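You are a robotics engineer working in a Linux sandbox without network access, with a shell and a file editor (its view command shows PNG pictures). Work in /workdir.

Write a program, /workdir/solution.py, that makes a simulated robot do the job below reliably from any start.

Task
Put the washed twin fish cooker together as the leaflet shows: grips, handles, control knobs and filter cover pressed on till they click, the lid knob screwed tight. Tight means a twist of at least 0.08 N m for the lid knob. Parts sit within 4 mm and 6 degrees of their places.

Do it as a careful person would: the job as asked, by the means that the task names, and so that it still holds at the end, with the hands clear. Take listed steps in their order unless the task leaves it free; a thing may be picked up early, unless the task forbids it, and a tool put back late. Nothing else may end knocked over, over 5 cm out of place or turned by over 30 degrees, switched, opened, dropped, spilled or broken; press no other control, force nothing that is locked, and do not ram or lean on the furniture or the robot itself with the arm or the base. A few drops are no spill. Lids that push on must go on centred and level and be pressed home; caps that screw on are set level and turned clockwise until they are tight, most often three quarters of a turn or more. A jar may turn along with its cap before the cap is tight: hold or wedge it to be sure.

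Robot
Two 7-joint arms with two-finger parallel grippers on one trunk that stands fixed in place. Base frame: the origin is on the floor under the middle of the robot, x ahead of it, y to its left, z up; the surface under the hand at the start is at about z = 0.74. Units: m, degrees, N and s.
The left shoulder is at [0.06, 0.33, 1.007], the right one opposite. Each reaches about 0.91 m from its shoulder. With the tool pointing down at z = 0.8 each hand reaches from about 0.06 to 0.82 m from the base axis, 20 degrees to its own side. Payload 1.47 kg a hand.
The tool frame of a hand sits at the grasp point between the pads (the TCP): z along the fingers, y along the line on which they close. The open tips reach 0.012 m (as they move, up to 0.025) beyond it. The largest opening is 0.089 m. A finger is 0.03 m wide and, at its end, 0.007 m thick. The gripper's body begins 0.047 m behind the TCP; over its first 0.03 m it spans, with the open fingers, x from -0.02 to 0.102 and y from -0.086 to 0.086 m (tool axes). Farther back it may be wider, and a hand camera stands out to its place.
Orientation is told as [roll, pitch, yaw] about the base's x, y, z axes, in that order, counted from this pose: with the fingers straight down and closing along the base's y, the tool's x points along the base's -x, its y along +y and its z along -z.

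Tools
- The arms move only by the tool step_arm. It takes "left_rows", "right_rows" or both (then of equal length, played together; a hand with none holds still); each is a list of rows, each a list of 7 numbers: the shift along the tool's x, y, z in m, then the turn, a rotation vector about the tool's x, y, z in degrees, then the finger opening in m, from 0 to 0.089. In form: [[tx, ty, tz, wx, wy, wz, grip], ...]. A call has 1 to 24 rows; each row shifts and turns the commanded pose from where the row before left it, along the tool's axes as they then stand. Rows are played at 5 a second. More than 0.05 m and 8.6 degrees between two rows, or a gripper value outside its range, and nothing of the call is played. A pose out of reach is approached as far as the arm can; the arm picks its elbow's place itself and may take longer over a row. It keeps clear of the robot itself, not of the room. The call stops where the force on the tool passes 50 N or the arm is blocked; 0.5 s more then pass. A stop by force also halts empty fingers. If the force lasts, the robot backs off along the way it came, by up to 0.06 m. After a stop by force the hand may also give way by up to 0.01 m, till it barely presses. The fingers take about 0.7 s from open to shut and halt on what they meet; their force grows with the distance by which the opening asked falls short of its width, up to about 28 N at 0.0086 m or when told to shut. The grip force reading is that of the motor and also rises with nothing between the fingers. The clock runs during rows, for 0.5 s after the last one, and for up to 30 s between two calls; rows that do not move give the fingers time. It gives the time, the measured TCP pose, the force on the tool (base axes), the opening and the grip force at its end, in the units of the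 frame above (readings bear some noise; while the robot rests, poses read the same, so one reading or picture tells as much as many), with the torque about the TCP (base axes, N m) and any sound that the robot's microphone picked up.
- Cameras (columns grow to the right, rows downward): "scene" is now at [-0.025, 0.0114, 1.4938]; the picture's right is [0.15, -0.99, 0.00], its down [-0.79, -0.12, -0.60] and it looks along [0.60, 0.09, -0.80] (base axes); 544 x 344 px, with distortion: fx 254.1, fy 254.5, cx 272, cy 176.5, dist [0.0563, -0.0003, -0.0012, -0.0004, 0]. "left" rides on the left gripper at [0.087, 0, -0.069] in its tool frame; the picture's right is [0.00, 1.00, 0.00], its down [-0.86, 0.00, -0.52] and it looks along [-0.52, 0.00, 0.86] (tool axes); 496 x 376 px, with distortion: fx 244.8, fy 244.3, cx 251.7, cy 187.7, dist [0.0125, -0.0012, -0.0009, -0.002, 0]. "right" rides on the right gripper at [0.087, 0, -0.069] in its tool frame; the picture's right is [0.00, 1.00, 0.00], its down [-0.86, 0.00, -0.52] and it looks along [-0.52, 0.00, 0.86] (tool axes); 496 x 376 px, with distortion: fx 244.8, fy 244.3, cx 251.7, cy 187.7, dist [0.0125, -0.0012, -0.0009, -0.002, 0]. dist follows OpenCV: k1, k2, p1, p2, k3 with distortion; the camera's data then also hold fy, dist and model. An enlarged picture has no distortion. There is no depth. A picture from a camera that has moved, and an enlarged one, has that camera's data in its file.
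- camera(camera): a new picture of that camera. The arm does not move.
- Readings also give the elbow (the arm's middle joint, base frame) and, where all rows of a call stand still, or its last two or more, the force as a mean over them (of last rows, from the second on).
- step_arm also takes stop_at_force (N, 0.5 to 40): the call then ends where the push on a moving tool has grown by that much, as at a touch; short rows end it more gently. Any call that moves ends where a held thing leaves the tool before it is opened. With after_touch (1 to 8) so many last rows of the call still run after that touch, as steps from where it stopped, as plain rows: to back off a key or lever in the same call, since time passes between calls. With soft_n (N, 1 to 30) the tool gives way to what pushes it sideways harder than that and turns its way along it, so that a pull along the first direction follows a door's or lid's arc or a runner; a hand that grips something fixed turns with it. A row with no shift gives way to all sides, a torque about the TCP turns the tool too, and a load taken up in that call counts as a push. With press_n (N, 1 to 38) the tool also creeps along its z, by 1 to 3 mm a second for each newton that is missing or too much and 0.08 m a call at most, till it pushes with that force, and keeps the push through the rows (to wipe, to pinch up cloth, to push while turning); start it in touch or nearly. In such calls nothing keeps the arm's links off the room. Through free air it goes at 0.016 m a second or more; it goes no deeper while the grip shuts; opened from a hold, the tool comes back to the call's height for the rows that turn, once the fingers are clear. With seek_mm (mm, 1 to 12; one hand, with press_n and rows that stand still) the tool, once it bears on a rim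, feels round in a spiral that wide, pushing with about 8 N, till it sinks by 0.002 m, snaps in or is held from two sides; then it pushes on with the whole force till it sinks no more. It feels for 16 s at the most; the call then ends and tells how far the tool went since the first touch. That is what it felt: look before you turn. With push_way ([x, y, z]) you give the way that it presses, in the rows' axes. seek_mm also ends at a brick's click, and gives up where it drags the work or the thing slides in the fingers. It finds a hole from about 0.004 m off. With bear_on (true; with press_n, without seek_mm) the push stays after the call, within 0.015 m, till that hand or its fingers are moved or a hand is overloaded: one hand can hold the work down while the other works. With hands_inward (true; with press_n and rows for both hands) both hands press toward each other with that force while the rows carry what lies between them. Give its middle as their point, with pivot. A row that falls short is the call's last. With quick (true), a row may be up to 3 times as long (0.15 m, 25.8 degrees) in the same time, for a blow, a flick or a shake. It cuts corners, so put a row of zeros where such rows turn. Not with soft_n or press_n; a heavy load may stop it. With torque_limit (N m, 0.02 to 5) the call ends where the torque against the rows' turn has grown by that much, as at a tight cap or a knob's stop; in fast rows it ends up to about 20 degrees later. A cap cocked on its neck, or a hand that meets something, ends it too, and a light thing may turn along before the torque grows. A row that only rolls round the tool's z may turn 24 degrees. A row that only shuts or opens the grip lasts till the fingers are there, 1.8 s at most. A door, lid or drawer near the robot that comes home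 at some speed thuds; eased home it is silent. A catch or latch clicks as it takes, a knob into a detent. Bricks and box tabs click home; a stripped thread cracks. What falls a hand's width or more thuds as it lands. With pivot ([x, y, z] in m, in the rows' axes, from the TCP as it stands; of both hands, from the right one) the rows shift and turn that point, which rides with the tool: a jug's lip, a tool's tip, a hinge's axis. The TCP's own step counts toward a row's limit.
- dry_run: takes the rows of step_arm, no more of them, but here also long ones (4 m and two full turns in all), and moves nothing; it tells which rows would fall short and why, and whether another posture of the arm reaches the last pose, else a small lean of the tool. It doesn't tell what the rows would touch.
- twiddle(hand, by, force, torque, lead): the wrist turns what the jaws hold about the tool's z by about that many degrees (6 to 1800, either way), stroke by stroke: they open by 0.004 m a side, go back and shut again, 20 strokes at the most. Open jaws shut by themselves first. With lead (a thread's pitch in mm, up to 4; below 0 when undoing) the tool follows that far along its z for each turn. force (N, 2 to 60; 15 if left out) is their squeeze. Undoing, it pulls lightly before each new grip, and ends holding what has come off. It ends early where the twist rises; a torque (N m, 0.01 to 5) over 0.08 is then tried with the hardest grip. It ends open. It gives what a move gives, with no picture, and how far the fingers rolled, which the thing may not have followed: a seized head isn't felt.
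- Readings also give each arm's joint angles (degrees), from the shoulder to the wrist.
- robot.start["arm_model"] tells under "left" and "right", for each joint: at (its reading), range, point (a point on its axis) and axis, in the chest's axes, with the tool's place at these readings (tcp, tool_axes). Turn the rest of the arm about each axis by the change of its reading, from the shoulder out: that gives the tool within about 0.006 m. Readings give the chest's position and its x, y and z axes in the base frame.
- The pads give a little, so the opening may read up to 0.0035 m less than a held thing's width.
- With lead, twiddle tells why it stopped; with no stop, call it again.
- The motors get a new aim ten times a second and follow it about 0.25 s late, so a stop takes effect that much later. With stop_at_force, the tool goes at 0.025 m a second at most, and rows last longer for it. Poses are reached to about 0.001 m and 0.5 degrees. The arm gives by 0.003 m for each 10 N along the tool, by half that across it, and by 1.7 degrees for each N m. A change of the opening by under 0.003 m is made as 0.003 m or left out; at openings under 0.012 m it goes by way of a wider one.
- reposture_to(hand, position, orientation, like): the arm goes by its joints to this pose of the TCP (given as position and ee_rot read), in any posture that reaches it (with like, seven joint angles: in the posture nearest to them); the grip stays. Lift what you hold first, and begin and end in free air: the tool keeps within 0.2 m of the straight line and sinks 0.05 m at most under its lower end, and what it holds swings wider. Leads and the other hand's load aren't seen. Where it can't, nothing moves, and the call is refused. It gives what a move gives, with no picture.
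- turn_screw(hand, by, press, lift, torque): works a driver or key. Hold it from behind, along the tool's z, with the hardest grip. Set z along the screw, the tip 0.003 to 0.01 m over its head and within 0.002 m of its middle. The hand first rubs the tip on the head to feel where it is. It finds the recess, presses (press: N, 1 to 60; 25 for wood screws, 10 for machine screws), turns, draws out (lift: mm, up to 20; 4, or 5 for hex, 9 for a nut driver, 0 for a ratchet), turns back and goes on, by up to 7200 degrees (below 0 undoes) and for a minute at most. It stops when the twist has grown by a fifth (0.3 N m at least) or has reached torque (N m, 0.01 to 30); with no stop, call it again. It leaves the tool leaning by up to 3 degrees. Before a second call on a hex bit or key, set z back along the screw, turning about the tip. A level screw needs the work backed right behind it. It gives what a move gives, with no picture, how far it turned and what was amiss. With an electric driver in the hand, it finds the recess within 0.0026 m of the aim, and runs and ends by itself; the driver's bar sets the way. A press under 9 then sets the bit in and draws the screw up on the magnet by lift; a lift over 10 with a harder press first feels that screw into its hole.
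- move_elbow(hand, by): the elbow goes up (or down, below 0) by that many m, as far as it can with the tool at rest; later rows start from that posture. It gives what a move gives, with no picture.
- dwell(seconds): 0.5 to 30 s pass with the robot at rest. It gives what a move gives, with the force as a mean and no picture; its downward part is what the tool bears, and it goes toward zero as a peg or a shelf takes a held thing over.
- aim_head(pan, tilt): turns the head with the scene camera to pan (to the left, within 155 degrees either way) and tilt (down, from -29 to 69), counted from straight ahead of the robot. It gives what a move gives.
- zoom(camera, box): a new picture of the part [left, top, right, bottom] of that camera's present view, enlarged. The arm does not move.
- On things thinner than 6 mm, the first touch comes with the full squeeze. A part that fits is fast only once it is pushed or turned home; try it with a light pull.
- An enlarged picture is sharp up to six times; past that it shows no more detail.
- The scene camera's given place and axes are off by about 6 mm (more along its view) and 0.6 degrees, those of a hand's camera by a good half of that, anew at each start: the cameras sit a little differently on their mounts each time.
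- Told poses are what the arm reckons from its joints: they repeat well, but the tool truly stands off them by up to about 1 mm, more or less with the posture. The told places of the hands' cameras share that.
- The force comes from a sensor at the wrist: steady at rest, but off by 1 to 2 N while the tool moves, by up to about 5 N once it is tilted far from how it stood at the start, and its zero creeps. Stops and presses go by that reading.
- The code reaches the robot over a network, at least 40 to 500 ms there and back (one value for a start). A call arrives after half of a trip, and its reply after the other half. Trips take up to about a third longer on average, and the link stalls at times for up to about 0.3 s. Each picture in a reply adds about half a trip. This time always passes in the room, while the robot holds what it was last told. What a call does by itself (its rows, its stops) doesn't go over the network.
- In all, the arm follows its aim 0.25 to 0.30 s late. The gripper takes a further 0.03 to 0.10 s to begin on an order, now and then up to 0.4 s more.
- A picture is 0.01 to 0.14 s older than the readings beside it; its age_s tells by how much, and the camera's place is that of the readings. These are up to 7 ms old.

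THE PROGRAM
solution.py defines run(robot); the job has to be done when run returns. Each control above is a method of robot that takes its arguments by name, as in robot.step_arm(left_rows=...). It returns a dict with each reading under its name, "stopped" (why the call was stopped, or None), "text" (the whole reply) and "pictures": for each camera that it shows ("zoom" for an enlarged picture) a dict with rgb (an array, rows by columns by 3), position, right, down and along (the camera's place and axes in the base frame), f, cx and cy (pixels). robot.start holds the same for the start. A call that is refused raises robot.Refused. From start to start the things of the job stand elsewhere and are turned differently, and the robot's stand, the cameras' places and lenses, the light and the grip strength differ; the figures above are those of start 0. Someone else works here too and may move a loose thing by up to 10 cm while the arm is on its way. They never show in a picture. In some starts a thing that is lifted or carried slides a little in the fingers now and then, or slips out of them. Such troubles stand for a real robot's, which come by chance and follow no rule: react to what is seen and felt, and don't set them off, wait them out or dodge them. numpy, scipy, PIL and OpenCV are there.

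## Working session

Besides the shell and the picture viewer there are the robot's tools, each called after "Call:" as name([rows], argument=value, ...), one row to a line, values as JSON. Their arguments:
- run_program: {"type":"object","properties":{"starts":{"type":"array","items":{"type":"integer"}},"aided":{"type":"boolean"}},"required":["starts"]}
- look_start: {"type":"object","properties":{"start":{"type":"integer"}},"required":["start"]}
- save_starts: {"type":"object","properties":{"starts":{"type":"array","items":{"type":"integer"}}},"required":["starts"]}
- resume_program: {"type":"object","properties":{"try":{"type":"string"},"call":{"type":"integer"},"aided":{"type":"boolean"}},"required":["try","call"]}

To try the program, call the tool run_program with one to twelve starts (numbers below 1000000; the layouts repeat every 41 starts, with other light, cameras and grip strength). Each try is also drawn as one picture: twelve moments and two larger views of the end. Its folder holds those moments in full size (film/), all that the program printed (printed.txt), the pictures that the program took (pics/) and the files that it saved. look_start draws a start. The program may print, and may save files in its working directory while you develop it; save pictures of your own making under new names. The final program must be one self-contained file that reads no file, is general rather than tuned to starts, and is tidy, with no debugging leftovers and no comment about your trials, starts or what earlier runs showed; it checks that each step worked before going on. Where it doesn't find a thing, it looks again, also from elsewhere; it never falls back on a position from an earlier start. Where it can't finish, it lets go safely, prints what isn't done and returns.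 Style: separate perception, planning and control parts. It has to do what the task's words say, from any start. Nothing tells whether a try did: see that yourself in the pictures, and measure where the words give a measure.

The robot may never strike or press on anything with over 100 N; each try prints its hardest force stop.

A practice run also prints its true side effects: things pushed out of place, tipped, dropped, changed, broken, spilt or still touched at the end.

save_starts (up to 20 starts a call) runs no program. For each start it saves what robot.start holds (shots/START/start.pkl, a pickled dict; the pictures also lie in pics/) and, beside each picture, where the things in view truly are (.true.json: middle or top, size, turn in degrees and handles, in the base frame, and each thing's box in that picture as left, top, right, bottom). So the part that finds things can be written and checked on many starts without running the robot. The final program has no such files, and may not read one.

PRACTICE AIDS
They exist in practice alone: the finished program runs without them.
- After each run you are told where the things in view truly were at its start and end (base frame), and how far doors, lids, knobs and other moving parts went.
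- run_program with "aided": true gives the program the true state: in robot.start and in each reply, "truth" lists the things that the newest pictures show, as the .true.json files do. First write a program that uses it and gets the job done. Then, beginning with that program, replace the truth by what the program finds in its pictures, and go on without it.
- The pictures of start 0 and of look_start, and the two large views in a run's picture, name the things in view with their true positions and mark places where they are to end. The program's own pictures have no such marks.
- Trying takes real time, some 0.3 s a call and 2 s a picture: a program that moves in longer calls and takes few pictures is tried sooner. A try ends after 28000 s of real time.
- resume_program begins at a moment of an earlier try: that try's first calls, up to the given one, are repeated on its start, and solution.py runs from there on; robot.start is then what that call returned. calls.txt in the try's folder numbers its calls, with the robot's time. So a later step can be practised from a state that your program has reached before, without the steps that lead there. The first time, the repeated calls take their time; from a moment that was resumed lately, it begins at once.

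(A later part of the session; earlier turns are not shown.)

```bash
cd /workdir; cat src/i_job.py
```

```text
# ======================================================================================
# The job
# ======================================================================================


class Crew:
    """The two hands, what is known of the room, and moves along planned routes."""

    def __init__(self, robot):
        self.link, self.scene = Link(robot), Scene()
        self.left = Hand(self.link, "left", (0, 15, -15), (0.41, 0.29, 0.15), 20)
        self.right = Hand(self.link, "right", (20, 35, 5), (0.44, 0.09, 0.55), 90)
        self.planner = Planner(self.scene, [self.left, self.right])

    def route(self, hand, goal):
        legs = self.planner.router(hand).route(hand.joints, hand.pose, goal)
        if not legs:
            raise Setback(f"the {hand.side} hand has no safe route")
        return legs

    def go(self, hand, goal):
        hand.travel(self.route(hand, goal))

    def park(self, hand):
        if not alike(hand.pose, hand.home, 0.01, 5):
            self.go(hand, hand.home)

    def make_way_for(self, hand):
        self.park(self.planner.other(hand))


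class Lookout:
    """Takes the cameras to where they can see, and keeps the scene up to date."""

    EYES = {"right": [(0.70, -0.04), (0.68, -0.30), (0.42, -0.26)],
            "left": [(0.42, 0.04), (0.62, 0.25), (0.38, 0.50), (0.60, 0.64), (0.44, 0.78)]}
    EYE_HEIGHT = 1.19
    AREA = (0.1, -0.65), (1.0, 1.05)

    def __init__(self, crew):
        self.crew, self.scene = crew, crew.scene

    def head_view(self, picture=None):
        picture = picture or self.crew.link.picture("scene")
        return View(picture, Camera(picture, np.eye(4)), np.eye(4))

    def find_table(self):
        views = [self.head_view(self.crew.link.readings["pictures"]["scene"])]
        for pan in (0, -20, 20, 0):
            self.scene.find([TABLE], views, (0, -1), (1.4, 1.4), 6 * MM)
            for table in self.scene.all(TABLE):
                self.scene.fixtures += [Thing(WALL, table.pose), Thing(UNSEEN, table.pose)]
                return
            self.crew.link.call("aim_head", pan=pan, tilt=50)
            views.append(self.head_view())
        raise Setback("the table can't be made out")

    def view_from(self, hand, eye, enlarged=False):
        """Views straight down from a point, if the hand's camera can get there."""
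        tool = hand.arm.facing_out(eye, 28)
        try:
            self.crew.go(hand, shifted(tool, eye - apply(tool, hand.camera.pose[:3, 3])))
        except Setback:
            return []
        middle = eye * (1, 1, 0) + TABLE_TOP * UP + 0.19 * np.array([(1, 0, 0), (-1, 0, 0)])
        return [hand.look(), hand.look(middle)] if enlarged else [hand.look()]

    def sweep(self, shift=(0, 0, 0)):
        """Views of the whole table."""
        views = []
        for hand in (self.crew.right, self.crew.left):
            self.crew.make_way_for(hand)
            for eye in self.EYES[hand.side]:
                views += self.view_from(hand, np.array([*eye, self.EYE_HEIGHT]) + shift, True)
        return views

    def survey(self):
        """Finds everything on the table and calibrates the hands' cameras on it."""
        scene, views = self.scene, []
        self.find_table()
        for shift in ((0, 0, 0), (-0.05, 0.06, -0.06), (0.04, 0.1, -0.04)):
            views += self.sweep(shift)
            for hand in self.crew.planner.hands:
                calibrate_on_fingers(hand.camera, [view for view in views if view.camera is hand.camera and view.whole])
            for view in views:
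                view.place()
            scene.find(PARTS, views, *self.AREA, 3 * MM)
            if all(len(scene.all(kind)) == kind.count for kind in PARTS):
                break
        if not scene.all(HOUSING):
            raise Setback("the housing can't be found")
        overview = [view for view in views if view.whole] + [self.head_view()]
        scene.find([WIDE_MAT, NARROW_MAT], overview, (0, -0.8), (1.1, 1.2), 5 * MM)
        scene.find([LEAFLET], overview, (0.55, -0.8), (1.3, 1.2), 5 * MM)
        scene.fixtures = [thing for thing in scene.fixtures if thing.kind is not UNSEEN]
        self.calibrate(views)
        scene.fixtures += [Thing(STAND, heater.pose) for heater in scene.all(HEATER)]

    def calibrate(self, views):
        """Adds views of the housing from all round, and fits the cameras along with the parts."""
        scene, hand, housing = self.scene, self.crew.left, self.scene.all(HOUSING)[0]
        for spin in (-120, -40, 40, 120):
            self.crew.go(hand, hand.arm.facing_out(housing.pose[:3, 3] + 0.26 * UP, 8, spin))
            views.append(hand.look())
        scene.calibrate(views)

    def check_on(self, hand, thing):
        """Looks for a thing from where the hand is, then from higher up, then all over the table."""
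        score = self.scene.refind(thing, [hand.look(), hand.look(thing.corners)], 0.12)
        if score < Scene.SURE and not hand.load:
            eye = np.r_[thing.middle[:2], self.EYE_HEIGHT - 0.06]
            views = self.view_from(hand, eye + 0.05 * unit((hand.arm.shoulder - eye) * (1, 1, 0)), True)
            score = self.scene.refind(thing, views, 0.2) if views else score
            if score < Scene.SURE:
                score = self.scene.refind(thing, self.sweep(), 0.6)
        if score < Scene.SURE:
            raise Setback(f"the {thing.kind.name} can't be found")
        return score

    def track(self, hand, thing, views):
        """Keeps up with the cooker and with a part in it. Returns the share of that one's edges that was found."""
        share = self.scene.gauge(thing.root, views)
        if share < 0.22:
            self.check_on(hand, thing.root)
        return self.scene.gauge(thing, views) if thing.base else share

    def oversee(self, hand, thing):
        """Looks at the cooker and a part in it from straight above."""
        eye = thing.root.pose[:3, 3] + 0.42 * UP
        return self.track(hand, thing, self.view_from(hand, eye) or [hand.look()])


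class Fitter:
    """Takes the parts to their seats and fastens them."""

    def __init__(self, crew, lookout):
        self.crew, self.lookout, self.scene, self.planner = crew, lookout, crew.scene, crew.planner
        self.mounted, self.fallback = [], None

    def mount(self, step):
        """Does one step of the leaflet."""
        base = [thing for thing in self.scene.all(HOUSING) + self.mounted if thing.kind is step.base][step.which]
        loose = [thing for thing in self.scene.all(step.part) if thing not in self.mounted]
        if not loose:
            raise Setback(f"the {step.part.name} can't be found")
        thing = min(loose, key=lambda thing: np.linalg.norm(thing.middle - self.crew.left.arm.shoulder))
        moves = setbacks = 0
        while thing not in self.mounted:
            if moves > 8:
                raise Setback(f"the {thing.kind.name} doesn't get to its seat")
            try:
                moves += self.advance(thing, step, base, moves < 2)
            except Setback:
                setbacks += 1
                self.recover()
                if setbacks > 5:
                    raise
                self.look_again(thing, base)

    def advance(self, thing, step, base, choosy):
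        """Makes one transfer, unless the thing isn't where the plan has it."""
        seat = base.pose @ pose(np.array(step.seat) * MM)
        plan = self.planner.transfer(thing, step, seat, choosy)
        thing.seat = inverse(base.pose) @ raised(plan.place, -step.drop * MM)
        if not self.take(plan, thing):
            return 0.3
        if plan.taken_by:
            plan = self.pass_on(plan, thing, step, seat)
        if plan.final:
            self.install(plan, thing, step, base)
        else:
            self.put_down(plan, thing)
        return 1

    def recover(self):
        """Leaves both hands empty and clear, with what they held back where it came from."""
        for hand in self.planner.hands:
            if hand.load and self.holds(self.fallback):
                with contextlib.suppress(Setback):
                    self.put_down(self.fallback, hand.load)
            if hand.load or hand.opening < hand.width - 2 * MM:
                hand.grip(hand.width + 0.012)
                hand.hold(None)
            if hand.pose[2, 3] < 0.95:
                with contextlib.suppress(Setback):
                    hand.move(hand.pose @ pose((0, 0, -0.03)), GENTLE, stop_at_force=10)

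    def look_again(self, thing, base):
        """Finds the cooker and a loose thing anew."""
        with contextlib.suppress(Setback):
            self.crew.make_way_for(self.crew.left)
            self.lookout.oversee(self.crew.left, base)
        if thing.base is None:
            hand = min(self.planner.hands, key=lambda hand: np.linalg.norm(thing.middle - hand.arm.shoulder))
            self.crew.make_way_for(hand)
            self.lookout.view_from(hand, np.r_[thing.middle[:2], 1.13])
            with contextlib.suppress(Setback):
                self.lookout.check_on(hand, thing)

    @staticmethod
    def holds(plan):
        """Whether the fingers are as far apart as the grasp is wide."""
        return -min(4 * MM, plan.grasp.width / 2) < plan.hand.width - plan.grasp.width < 3 * MM

    def take(self, plan, thing):
        """Grips the thing. False if it isn't where the plan has it."""
        hand, planned = plan.hand, thing.pose
        hover = plan.grasp.hold @ pose((0, 0, -Planner.HOVER))
        self.crew.make_way_for(hand)
        hand.travel(self.crew.route(hand, planned @ hover)[:-1])
        above = hand.pose
        score = self.lookout.check_on(hand, thing)
        if not (alike(thing.pose, planned, 6 * MM, 8) and alike(hand.pose, above, 0.01, 5)):
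            return False
        hand.grip(plan.opening)
        planned = thing.pose
        self.crew.go(hand, planned @ hover)
        if self.scene.measure(thing, [hand.look(thing.corners)]) < 0.5 * score or not alike(thing.pose, planned, 5 * MM, 12):
            raise Setback(f"the {thing.kind.name} isn't where it was")
        hand.move(thing.pose @ hover)
        self.close_on(plan, thing)
        self.fallback = Transfer(hand, plan.grasp, plan.opening, thing.pose)
        return True

    def close_on(self, plan, thing):
        hand, goal = plan.hand, thing.pose @ plan.grasp.hold
        hand.move(goal, GENTLE, stop_at_force=6)
        if alike(hand.pose, goal, 3 * MM, 3):
            hand.grip(0)
            if self.holds(plan):
                return hand.hold(thing)
            hand.grip(plan.opening)
        thing.failed.append(plan.grasp.hold)
        raise Setback(f"the fingers missed the {thing.kind.name}")

    def check_load(self, plan, view):
        """Checks that the hand still holds its load, and measures how it sits in the fingers."""
        if not self.holds(plan):
            raise Setback(f"the {plan.hand.load.kind.name} has slipped")
        self.scene.gauge_load(plan.hand, [view])

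    def release(self, plan, thing, base=None):
        hand = plan.hand
        hand.grip(min(plan.opening, plan.grasp.width + 8 * MM))
        hand.hold(None)
        thing.attach(base)
        hand.back_off(Planner.HOVER)

    def put_down(self, plan, thing):
        hand = plan.hand
        self.crew.go(hand, raised(plan.place, 0.02) @ inverse(thing.offset))
        self.check_load(plan, hand.look(thing.corners))
        hand.move(raised(plan.place, 0.012) @ inverse(thing.offset), GENTLE, stop_at_force=5)
        if not hand.move(raised(hand.pose, -0.025), CREEP, stop_at_force=4):
            raise Setback(f"nothing bears the {thing.kind.name}")
        self.release(plan, thing)
        thing.pose = pose((*thing.pose[:2, 3], plan.place[2, 3]), plan.place[:3, :3])
        thing.failed.clear()

    def pass_on(self, plan, thing, step, seat):
        """Passes the thing to the other hand. Returns that hand's transfer."""
        giver, taker, take = plan.hand, self.planner.other(plan.hand), plan.taken_by
        taking = Transfer(taker, take, take.width + 0.012, plan.place)
        self.crew.go(giver, plan.place @ inverse(thing.offset))
        self.check_load(plan, giver.look(thing.corners))
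        taker.grip(taking.opening)
        for back in (0.1, Planner.HOVER):
            self.crew.go(taker, thing.pose @ take.hold @ pose((0, 0, -back)))
            view = taker.look(thing.corners)
            view.blockers.append((gripper_boxes(giver.width), giver.pose))
            fit({thing: doubt(2, 2, 2, 2)}, [view], self.scene.parts, WIDE)
        taker.move(thing.pose @ take.hold @ pose((0, 0, -Planner.HOVER)))
        self.close_on(taking, thing)
        giver.grip(plan.grasp.width + 0.012)
        giver.hold(None)
        giver.back_off(0.1)
        self.crew.park(giver)
        picks = [(0, take, taking.opening)]
        self.fallback = self.planner.standing(taker, thing, picks, step, self.planner.seatings(thing, step, seat))
        if not self.fallback:
            raise Setback(f"there is no room to stand the {thing.kind.name}")
        return self.fallback

    def install(self, plan, thing, step, base):
        self.crew.link.clicked = False
        self.bring(plan, thing, step, base)
        self.land(plan, thing, step, base)
        if step.joint == SCREWS:
            self.screw(plan, thing, base)
        for force in (24, 28):
            if step.joint == CLICKS and not self.crew.link.clicked:
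                plan.hand.press(force, soft_n=2)
        self.release(plan, thing, base)
        if step.joint == CLICKS and not self.crew.link.clicked:
            self.push_home(plan, thing, base)
        self.inspect(plan.hand, thing, step, base)
        self.mounted.append(thing)
        floating = thing if step.joint == RESTS else base
        if floating.kind in FLOATING:
            self.straighten(plan, thing, floating)

    def aim(self, plan, thing, base, height):
        """Looks at the held thing and, unless that hides it, at its base.

        Returns the tool's pose that has the thing at a height over its seat.
        """
        view = plan.hand.look(np.vstack([base.corners, thing.corners]))
        self.check_load(plan, view)
        if thing.kind not in BULKY:
            self.lookout.track(plan.hand, base, [view])
        return raised(base.pose @ thing.seat, height) @ inverse(thing.offset)

    def bring(self, plan, thing, step, base):
        """Carries the thing to just over its seat."""
        hand, height = plan.hand, step.hover + step.drop * MM
        goal = raised(base.pose @ thing.seat, height) @ inverse(thing.offset)
        for _ in range(3):
            *before, descent = self.crew.route(hand, goal)
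            hand.travel(before)
            planned, goal = goal, self.aim(plan, thing, base, height)
            if alike(goal, planned, 0.01, 6):
                break
        path = goal @ inverse(planned) @ descent.tools
        hand.move(path[0])
        if hand.follow(path, GENTLE, stop_at_force=6):
            raise Setback(f"the {thing.kind.name} met something on its way in")

    def roll(self, hand, thing, holds):
        """Takes the tool through holds on a thing that stays as it is."""
        place = thing.pose
        hand.follow(place @ holds, GENTLE)
        thing.pose = place

    def land(self, plan, thing, step, base):
        """Lines the thing up and lowers it till it bears."""
        hand, slanted = plan.hand, bool(plan.grasp.pinch.slant)
        if slanted:
            self.roll(hand, thing, rolled_holds(plan.grasp))
        for _ in range(3):
            for _ in range(0 if slanted else 3):
                goal = self.aim(plan, thing, base, step.hover + step.drop * MM)
                settled = alike(hand.pose, goal, 0.7 * MM, 1)
                hand.move(goal, GENTLE, stop_at_force=6)
                if settled:
                    break
            depth = thing.pose[2, 3] - (base.pose @ thing.seat)[2, 3]
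            hand.move(raised(hand.pose, -depth - 4 * MM), CREEP, stop_at_force=7 if slanted else 4)
            if not self.is_in(plan, thing, step, base):
                hand.press(8, seek_mm=5)
            if self.is_in(plan, thing, step, base):
                return
            hand.move(raised(hand.pose, 0.01), GENTLE)
        if slanted:
            self.roll(hand, thing, rolled_holds(plan.grasp)[::-1])
        raise Setback(f"the {thing.kind.name} doesn't go in")

    def is_in(self, plan, thing, step, base):
        """Whether the held thing has passed the pins or the rim at the entry of its seat."""
        return thing.pose[2, 3] - (base.pose @ thing.seat)[2, 3] < (step.entry - max(2, 0.35 * (step.entry - step.drop))) * MM

    def straighten(self, plan, thing, floating):
        """Shifts a part that lies loose in the cooker to the middle of its seat, by the thing that was set on last."""
        hand, hold = plan.hand, plan.grasp.seated
        for attempt in range(3):
            self.lookout.oversee(hand, floating)
            if alike(floating.offset, floating.seat, (1.5 + 0.3 * attempt) * MM, 1.5):
                return
            hand.grip(plan.grasp.width + 8 * MM)
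            self.crew.go(hand, thing.pose @ hold @ pose((0, 0, -Planner.HOVER)))
            if not hand.move(thing.pose @ hold, GENTLE, stop_at_force=5):
                hand.grip(0)
                before = hand.pose
                hand.move(floating.base.pose @ floating.seat @ inverse(floating.pose) @ before, CREEP, stop_at_force=9)
                floating.pose = hand.pose @ inverse(before) @ floating.pose
                hand.grip(plan.grasp.width + 8 * MM)
            hand.back_off(Planner.HOVER)

    def push_home(self, plan, thing, base):
        """Presses a thing that sits on its seat with the fingertips, till it clicks."""
        hand, pinch = plan.hand, plan.grasp.pinch
        top = apply(base.pose @ thing.seat, (np.array(pinch.centre) + pinch.height / 2 * UP) * MM)
        tool = pose(top, hand.pose[:3, :3]) @ pose((0, 0, -tip_reach(0)))
        hand.grip(0)
        hand.move(raised(tool, 0.015))
        hand.move(raised(tool, -0.003), CREEP, stop_at_force=4)
        for force in (28, 36):
            if not self.crew.link.clicked:
                hand.press(force, soft_n=2)
        hand.move(raised(tool, Planner.HOVER))
        if not self.crew.link.clicked:
            thing.attach(None)
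            raise Setback(f"the {thing.kind.name} doesn't click")

    def screw(self, plan, thing, base):
        """Turns the thing clockwise till it is tight and down on its seat."""
        hand = plan.hand
        hand.press(4)
        tight = any(hand.twiddle(720, 0.15, 1.0) for _ in range(4))
        if not tight or thing.pose[2, 3] - (base.pose @ thing.seat)[2, 3] > 2.5 * MM:
            raise Setback(f"the {thing.kind.name} doesn't get tight on its seat")

    def inspect(self, hand, thing, step, base):
        """Checks that the thing that has been let go sits in its seat."""
        thing.offset = thing.seat
        support = self.lookout.track(hand, thing, [hand.look(np.vstack([base.corners, thing.corners]))])
        if step.joint == RESTS and (support < 0.15 or not alike(thing.offset, thing.seat, 8 * MM, 8)):
            thing.attach(None)
            raise Setback(f"the {thing.kind.name} doesn't sit in its seat")


def run(robot):
    crew = Crew(robot)
    lookout = Lookout(crew)
    fitter = Fitter(crew, lookout)
    try:
        lookout.survey()
        for step in STEPS:
            fitter.mount(step)
    except (Setback, robot.Refused) as trouble:
        fitter.recover()
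        print(f"Stopped: {trouble}. Not mounted:", ", ".join(step.part.name for step in STEPS[len(fitter.mounted):]))
    for hand in (crew.left, crew.right):
        with contextlib.suppress(Setback):
            crew.park(hand)
```

```bash
cd /workdir; cat src/h_control.py src/e_search.py
```

```text
# ======================================================================================
# Control: moving, feeling and looking with the hands
# ======================================================================================


@dataclass(frozen=True)
class Pace:
    """The longest shift and turn of one row."""
    shift: float
    turn: float


BRISK, STEADY, GENTLE, CREEP = Pace(0.04, 8.0), Pace(0.025, 6.0), Pace(0.01, 2.5), Pace(0.0025, 1.5)


class Link:
    """The robot, its newest readings and the clicks that it has heard."""

    def __init__(self, robot):
        self.robot, self.readings = robot, robot.start
        self.clicked = False

    def call(self, tool, **arguments):
        """Makes a call. A part has clicked from when it snaps on till when it pops off."""
        self.readings = getattr(self.robot, tool)(**arguments)
        for sound in re.findall(r"\b(snap|click|pop)", self.readings["text"].partition("heard:")[2].partition("\n")[0]):
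            self.clicked = sound != "pop"
        return self.readings

    def picture(self, camera, box=None):
        if box is None:
            return self.robot.camera(camera=camera)["pictures"][camera]
        return self.robot.zoom(camera=camera, box=box)["pictures"]["zoom"]


def roll_pitch_yaw(rotation):
    yaw = heading(rotation[:, 0])
    pitch = heading((np.hypot(*rotation[:2, 0]), -rotation[2, 0]))
    rest = turn((0, 1, 0), -pitch) @ turn(UP, -yaw) @ rotation
    return [float(heading(rest[1:, 1])), float(pitch), float(yaw)]


class Hand:
    """One arm with its gripper and camera. Its home is out of the other arm's way."""

    def __init__(self, link, side, swivels, home, lean):
        self.link, self.side = link, side
        self.arm = Arm(link.readings, side, swivels)
        self.home = self.arm.facing_out(self.arm.shoulder + home, lean)
        self.camera = Camera(link.readings["pictures"][side], self.pose)
        self.opening, self.load = WIDEST, None

    def read(self, name):
        return np.array(self.link.readings[f"{self.side}_{name}"])

    @property
    def pose(self):
        return pose(self.read("position"), Rotation.from_euler("xyz", self.read("ee_rot"), degrees=True).as_matrix()) @ DOWN

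    @property
    def joints(self):
        return self.read("joint angles")

    @property
    def width(self):
        return float(np.clip(self.read("gripper_width"), 0, WIDEST))

    def play(self, steps, **options):
        """Plays steps along the tool's axes. Tells whether a touch that was asked for has ended them."""
        rows = [[*map(float, step), float(self.opening)] for step in steps]
        stopped = self.link.call("step_arm", **{f"{self.side}_rows": rows}, **options)["stopped"]
        if stopped and "as was asked" not in stopped and "seek_mm" not in options:
            raise Setback(f"the {self.side} hand was {stopped}")
        return bool(stopped)

    def follow(self, path, pace, **options):
        """Moves through the poses, easing in and out. Tells whether it ended at a touch."""
        path = [self.pose, *path]
        steps = np.array([difference(b, a) for a, b in itertools.pairwise(path)])
        lengths = np.maximum(np.linalg.norm(steps[:, :3], axis=1) / pace.shift,
                             np.degrees(np.linalg.norm(steps[:, 3:], axis=1)) / pace.turn)
        marks = np.r_[0, np.cumsum(lengths + 1e-9)]
        for begin, end in itertools.pairwise(np.linspace(0, marks[-1], int(marks[-1] / 20) + 2)):
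            count = int(np.ceil(end - begin))
            shares = np.r_[0.3, 0.7, np.ones(count - 2), 0.7, 0.3] if count > 2 else np.ones(count)
            places = np.interp(begin + (end - begin) * np.cumsum(shares) / shares.sum(), marks, np.arange(len(marks)))
            legs = np.minimum(places.astype(int), len(steps) - 1)
            poses = [self.pose] + [nudged(path[leg], steps[leg] * (place - leg)) for leg, place in zip(legs, places)]
            moves = [difference(inverse(a) @ b, np.eye(4)) for a, b in itertools.pairwise(poses)]
            if self.play([np.r_[move[:3], np.degrees(move[3:])] for move in moves] + [np.zeros(6)], **options):
                return True
        return False

    def move(self, goal, pace=GENTLE, **options):
        """Goes straight to the pose and corrects what the readings show to be left. Tells whether it touched."""
        for _ in range(3):
            if alike(self.pose, goal, 0.4 * MM, 0.4):
                break
            if self.follow([goal], pace, **options):
                return True
        return False

    def swing(self, goal, posture):
        """Goes by the joints, in parts short enough for the tool to stay near the straight line."""
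        halfway = (self.joints + posture) / 2
        middle, ends = self.arm.tools(halfway)[0], np.array([self.pose[:3, 3], goal[:3, 3]])
        divisible = np.abs(posture - self.joints).max() > 20
        if not divisible or (np.linalg.norm(middle[:3, 3] - ends.mean(0)) < 0.15 and middle[2, 3] > ends[:, 2].min() - 0.03):
            try:
                stopped = self.link.call("reposture_to", hand=self.side, position=goal[:3, 3].tolist(),
                                         orientation=roll_pitch_yaw((goal @ DOWN)[:3, :3]), like=posture.tolist())["stopped"]
            except self.link.robot.Refused as refusal:
                if not divisible:
                    raise Setback(f"the {self.side} arm can't swing there: {refusal}") from refusal
            else:
                if stopped:
                    raise Setback(f"the {self.side} hand was {stopped}")
                return
        self.swing(middle, halfway)
        self.swing(goal, posture)

    def travel(self, legs):
        for leg in legs:
            if leg.swing:
                self.swing(leg.tools[-1], leg.joints[-1])
            elif not all(alike(self.pose, tool, MM, 1) for tool in leg.tools):
                self.follow(leg.tools, STEADY if self.load else BRISK)

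    def grip(self, opening):
        self.opening = min(opening, WIDEST)
        if abs(self.width - self.opening) > 1.5 * MM:
            self.play([np.zeros(6)])

    def hold(self, thing):
        """Notes what the hand holds from now on, or that it holds nothing."""
        if self.load and self.load.base is self:
            self.load.attach(None)
        self.load = thing
        if thing:
            thing.attach(self)

    def back_off(self, distance):
        self.move(self.pose @ pose((0, 0, -distance)), STEADY)

    def press(self, force, **options):
        """Pushes straight down with the force, then eases off till the arm is slack."""
        down = (-self.pose[2, :3]).tolist()
        self.play([np.zeros(6)] * 4, press_n=force, push_way=down, **options)
        self.play([np.zeros(6)] * 6, press_n=1, push_way=down, soft_n=1)

    def twiddle(self, angle, torque, lead):
        """Turns what the jaws hold. Tells whether it has become tight."""
        reply = self.link.call("twiddle", hand=self.side, by=angle, force=15, torque=torque, lead=lead)
        self.opening = self.width
        return "rose to the torque" in reply["text"]

    def look(self, points=None):
        """A new view, enlarged to the points if any are given."""
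        picture = self.link.picture(self.side, None if points is None else self.camera.box_around(points, self.pose))
        return View(picture, self.camera, self.pose, [(gripper_boxes(self.width)[:9], self.pose)])


class Chart:
    """Views laid onto level planes over a patch of the room and averaged, for matching outlines seen from above."""

    def __init__(self, views, low, high, cell):
        self.views, self.low, self.cell = views, np.array(low, float), cell
        self.shape = tuple(fft.next_fast_len(int(n)) for n in (np.array(high) - low) / cell)
        self.features = [self._features(view) for view in views]
        self.spectra = {}

    def _features(self, view):
        """For each pixel the doubled heading of its edge and its colour classes, times its weight, and the weight."""
        cell = self.cell * view.f / (view.eye[2] - MAT_TOP)
        image = cv2.GaussianBlur(view.smooth, (0, 0), max(0.3 * cell - 0.5, 0.1))
        slopes = np.stack([cv2.Sobel(image, -1, *order) for order in ((1, 0), (0, 1))], -1) / 8
        energy = (slopes ** 2).sum(-1)
        level = unit(view.gradient(np.indices(view.size).T[:, :, None], slopes)[..., :2]) @ (1, 1j)
        edges = (level ** 2 * energy).mean(2) / (energy.mean(2) + max(0.7, 4 * np.median(energy)))
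        weight = np.zeros(view.size[::-1], np.float32)
        weight[3:-3, 3:-3] = 1
        for boxes, place in view.blockers:
            for pixels, depths in zip(*view.project(apply(place, corners(boxes)))):
                if depths.min() > 0.01:
                    cv2.fillConvexPoly(weight, cv2.convexHull(pixels.astype(np.int32)), 0)
        rays = unit(np.dstack([np.indices(view.size).T - view.centre, np.full_like(weight, view.f)]))
        weight = cv2.erode(weight, np.ones((7, 7))) * np.maximum(-rays @ view.pose[2, :3], 0) ** 3
        layers = np.dstack([2.5 * edges.real, 2.5 * edges.imag, colour_classes(view.rgb, view.white), np.ones_like(weight)])
        return cv2.GaussianBlur((layers * weight[..., None]).astype(np.float32), (0, 0), 0.8 * cell)

    def level(self, z):
        """The mean features on the plane at that height: edges first, then the colour classes."""
        total = 0
        for view, features in zip(self.views, self.features):
            to_room = np.array([[0, self.cell, self.low[0]], [self.cell, 0, self.low[1]], [0, 0, z]])
            to_room[:, 2] -= view.eye
            warp = view.pinhole @ view.pose[:3, :3].T @ to_room
            total = total + cv2.warpPerspective(features, warp, self.shape[::-1], flags=cv2.INTER_LINEAR | cv2.WARP_INVERSE_MAP)
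        mean = total[..., :-1] / (total[..., -1:] + 0.1)
        return [mean[..., 0] + 1j * mean[..., 1], *mean[..., 2:].transpose(2, 0, 1)]

    def matches(self, kind, rest, floor):
        """The poses of a kind of thing that lies in a given way at a given height, the likeliest first."""
        points, weights, layers = template(kind.shape, rest)
        heights = MAT_TOP + np.round((points[:, 2] + floor - MAT_TOP) / (8 * MM)) * 8 * MM
        radius = np.linalg.norm(points[:, :2], axis=1).max()
        span = kind.yaws or (0, kind.period if abs(rest[2, 2]) > 0.99 else 360)
        yaws = np.arange(*span, min(np.degrees(1.7 * self.cell / radius), 12))
        best, best_yaw = np.full(self.shape, -np.inf), np.zeros(self.shape)
        for yaw in yaws:
            spin = np.exp(1j * np.radians(yaw))
            cells = points[:, :2] @ (1, 1j) * spin / self.cell
            cells = np.round([cells.real, cells.imag]).astype(int) % np.array(self.shape)[:, None]
            spectrum = 0
            for z, layer in set(zip(heights, layers)):
                chosen = (heights == z) & (layers == layer)
                stamp = np.zeros(self.shape, np.complex64)
                np.add.at(stamp, tuple(cells[:, chosen]), weights[chosen] * (1 if layer else spin ** 2))
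                if (z, layer) not in self.spectra:
                    self.spectra[z, layer] = fft.fft2(self.level(z)[layer])
                spectrum = spectrum + self.spectra[z, layer] * fft.fft2(stamp).conj()
            score = fft.ifft2(spectrum).real
            best_yaw[score > best], best = yaw, np.maximum(best, score)
        peaks = np.argwhere(best == cv2.dilate(best, np.ones((7, 7))))
        peaks = peaks[np.argsort(-best[tuple(peaks.T)])[:60]]
        return [flat(*(self.low + peak * self.cell), floor, best_yaw[tuple(peak)]) @ rest for peak in peaks]


def resting(kind, angle):
    """The pose of a thing that lies turned about its x axis, with its lowest point at height 0."""
    rotation = turn((1, 0, 0), angle)
    return pose(-UP * (corners(kind.shape.boxes) @ rotation[2]).min(), rotation)


def template(shape, rest):
    """The edge points and spots that show from above, their weights and their layers in a chart."""
    points, weights = [], []
    for eye in itertools.product((-0.08, 0.08), (-0.08, 0.08), (0.6,)):
        rows, local = showing_edges(shape, apply(inverse(rest), eye))[:2]
        points.append(apply(rest, local))
        weights.append(-((rows[:, 3:6] @ rest[:2, :3].T @ (1, 1j)) ** 2))
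    points, weights = np.vstack(points), np.concatenate(weights)
    bands = np.round(points[:, 2] / 0.015).astype(int)
    keep = np.bincount(bands - bands.min(), np.abs(weights))[bands - bands.min()] > 0.015 * np.abs(weights).sum()
    points, weights = points[keep], weights[keep] / np.abs(weights[keep]).sum()
    spots = np.full(len(shape.spots), 0.5 / max(len(shape.spots), 1))
    return (np.vstack([points, apply(rest, shape.spots)]), np.r_[weights, spots],
            np.r_[np.zeros(len(points), int), 1 + shape.colours])


def best_views(thing, views, count):
    """The views that show the thing largest, one for each place of a camera."""
    def size(view):
        return view.shows(thing.corners).mean() * view.f / np.linalg.norm(thing.middle - view.eye)
    chosen = []
    for view in sorted(views, key=size, reverse=True):
        if len(chosen) < count and size(view) > 0 and all(np.linalg.norm(view.eye - v.eye) > 0.01 for v in chosen):
            chosen.append(view)
    return chosen


def turn_to_pointer(knob, views, things):
    """Turns a knob's pose to the line on its top."""
    angles = np.arange(0, 360, 2)
    sines, cosines = np.sin(np.radians(angles)), np.cos(np.radians(angles))
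    local = np.array([np.c_[r * sines, -r * cosines, np.full(len(angles), 17.2)] for r in range(5, 12)])
    points, total = apply(knob.pose, local * MM), np.zeros(len(angles))
    for view in views:
        colours = view.sample(view.smooth, view.project(points)[0])
        sides = [np.roll(colours, steps, 1) - colours for steps in (-11, 11)]
        ridge = np.sqrt(np.maximum(sides[0] * sides[1], 0)).mean(2)
        shown = view.shows(points.reshape(-1, 3), [thing for thing in things if thing is not knob])
        total += np.median(ridge * shown.reshape(ridge.shape), 0)
    total = sum(np.roll(total, steps) for steps in range(-3, 4))
    line = Thing(POINTER, knob.pose @ flat(0, 0, 0, angles[total.argmax()]))
    fit({line: doubt(1, 0.1, 0.1, 12)}, views, [], (1.5, 1, 1, 0.7))
    knob.pose = knob.pose @ flat(0, 0, 0, yaw_of(inverse(knob.pose) @ line.pose))


class Scene:
    """What is known about the room: the parts, and the fixtures that are to be left alone."""

    SURE = 0.3

    def __init__(self):
        self.parts, self.fixtures = [], []

    def all(self, kind):
        return [thing for thing in self.parts + self.fixtures if thing.kind is kind]

    def on_table(self, points, margin=0.0):
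        table = self.all(TABLE)[0]
        return (np.abs(apply(inverse(table.pose), points)[..., :2]) < table.boxes[0, 1, :2] - margin).all(-1)

    def floors(self, places, boxes):
        """The height of what lies under the boxes in each of the poses, and whether it is even."""
        outline = rectangle(*np.c_[boxes[:, 0].min(0) - 3 * MM, boxes[:, 1].max(0) + 3 * MM][:2].ravel())
        rim = np.vstack([np.linspace(a, b, 6) for a, b in zip(outline, np.roll(outline, 1, 0))])
        points = np.array([apply(place, np.c_[rim, np.zeros(len(rim))]) for place in places])
        on_mat = np.zeros(points.shape[:2], bool)
        for mat in self.all(WIDE_MAT) + self.all(NARROW_MAT):
            on_mat |= (np.abs(apply(inverse(mat.pose), points)[..., :2]) < mat.boxes[0, 1, :2]).all(-1)
        return np.where(on_mat.any(1), MAT_TOP, TABLE_TOP), on_mat.any(1) == on_mat.all(1)

    def vacant(self, thing):
        """Whether a thing that seems to be seen is over the table, and not where another is known to be."""
        if thing.kind is TABLE:
            return True
        peers = self.all(thing.kind) if thing.kind.fixed else self.parts
        bodies = [(other.hull if other.kind is thing.kind else other.boxes, other.pose) for other in peers + self.all(LEAFLET)]
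        core = (*thing.middle[:2], thing.corners[:, 2].min()) + np.outer((2 * MM, 7 * MM), UP)
        return self.on_table(thing.middle) and not (bodies and Space(bodies).distance(core).min() < 0)

    def score(self, thing, support, views):
        return support * (0.3 + 0.7 * colour_match(thing, views, self.parts))

    def sight(self, kind, chart, views):
        """The best match for a kind of thing that isn't known yet, and its score."""
        best, size = (None, 0.0), np.ptp(kind.shape.boxes[..., :2])
        for angle, floor in itertools.product(kind.rests, kind.floors):
            guesses = (Thing(kind, place) for place in chart.matches(kind, resting(kind, angle), floor))
            for thing in itertools.islice(filter(self.vacant, guesses), 4):
                close = best_views(thing, views, 4)
                if kind.fixed:
                    support = fit({thing: doubt(15, 0.3, 0.05, 3)}, close, self.parts, (14, 12, 9, 6, 4, 3))
                else:
                    support = fit({thing: doubt(6, 6, np.degrees(0.008 / size), 8)}, close, self.parts, (8, *WIDE[:-1]))
                score = self.score(thing, support[thing], close)
                if score > best[1] and self.vacant(thing):
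                    best = thing, score
        return best

    def find(self, kinds, views, low, high, cell):
        """Looks in the views for those things of the kinds that aren't known yet."""
        chart = Chart([view for view in views if view.whole], low, high, cell)
        for kind in kinds:
            for _ in range(kind.count - len(self.all(kind))):
                thing, score = self.sight(kind, chart, views)
                if score > (0.1 if kind.fixed else self.SURE):
                    (self.fixtures if kind.fixed else self.parts).append(thing)

    def measure(self, thing, views, reaches=WIDE):
        """Refines the pose of a loose thing, which likely lies flat. Returns how well it matches the views."""
        def grounded(place, floor):
            return raised(place, floor - apply(place, corners(thing.boxes))[..., 2].min())

        free = doubt(4, 3, np.degrees(0.005 / np.ptp(thing.boxes[..., :2])), 6)
        fit({thing: free}, views, self.parts, reaches)
        level = thing.kind.at_rest(thing.pose)
        (floor,), (even,) = self.floors([level], thing.boxes)
        guesses = [(grounded(level, z), doubt(4, 0.2, 0.1, 6), reaches, 0) for z in {floor, floor if even else TABLE_TOP}]
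        if not even:
            guesses.append((grounded(thing.pose, TABLE_TOP), free + doubt(9, 0.7, 90, 90), reaches, 0.06))
        share = fit_best(thing, guesses + [(thing.pose, free, NARROW, 0.25)], views, self.parts)
        if thing.kind.pointer and thing.pose[2, 2] > 0.5:
            turn_to_pointer(thing, views, self.parts)
            share = fit({thing: doubt(1, 0.2, 0.1, 0.1)}, views, self.parts, NARROW)[thing]
        return self.score(thing, share, views)

    def calibrate(self, views):
        """Fits the cameras of the views, which are known to see their fingers right, along with the parts."""
        for reaches in (WIDE, NARROW):
            doubts = {view.camera: doubt_at_pads(view.camera.pose, np.eye(4), WIDEST, (0.4, 0.4, 0.4), (0.4, 0.4, 0.4))
                      for view in views}
            for part in self.parts:
                self.measure(part, best_views(part, views, 4), reaches)
                if alike(part.pose, part.kind.at_rest(part.pose), MM, 0.5):
                    doubts[part] = doubt(4, 0.3, 0.1, 3)
            fit(doubts, views, self.parts, reaches)

    def refind(self, thing, views, radius):
        """Measures a thing, and looks around it in case that it has been moved. Returns how well it matches."""
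        score, everything = self.measure(thing, views), self.parts
        riders = [part for part in self.parts if part.borne_by([thing])]
        size = np.ptp(thing.boxes[..., :2])
        chart = Chart([view for view in views if view.whole], thing.middle[:2] - radius - size,
                      thing.middle[:2] + radius + size, 3 * MM if size + radius > 0.2 else 2 * MM)
        self.parts = [part for part in everything if part not in riders]
        rival, rival_score = self.sight(merged(thing, riders) if len(riders) > 1 else thing.kind, chart, views)
        self.parts = everything
        if rival_score > max(score + 0.1, self.SURE):
            thing.pose = rival.pose
            score = self.measure(thing, views)
        return score

    def gauge(self, thing, views):
        """Refines the pose of the cooker or of a part in it, which may have been pushed. Returns its share found."""
        height = (thing.base.pose @ thing.seat)[2, 3] if thing.base else TABLE_TOP
        place, play = flat(*thing.pose[:2, 3], height, yaw_of(thing.pose)), (0.1, 0.03)
        guesses = [(place, doubt(1, *play, 0.4), NARROW, 0)]
        for shift in ((0, 0, 0), (4, 0, 0), (-4, 0, 0), (0, 4, 0), (0, -4, 0)):
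            guesses.append((place @ pose(np.array(shift) * MM), doubt(4, *play, 2), WIDE, 0.08))
        return fit_best(thing, guesses, views, self.parts)

    def gauge_load(self, hand, views):
        """Checks whether what a hand holds has slid or turned between the pads. Returns its share found."""
        load = hand.load
        firm = doubt_at_pads(load.pose, hand.pose, hand.width, (0.1, 0.1, 0.1), (0.1, 0.1, 0.1))
        loose = doubt_at_pads(load.pose, hand.pose, hand.width, (3, 0.5, 3), (1, 5, 1))
        return fit_best(load, [(load.pose, firm, NARROW, 0), (load.pose, loose, WIDE, 0.1), (load.pose, loose, VAST, 0.15)],
                        views, self.parts)
```

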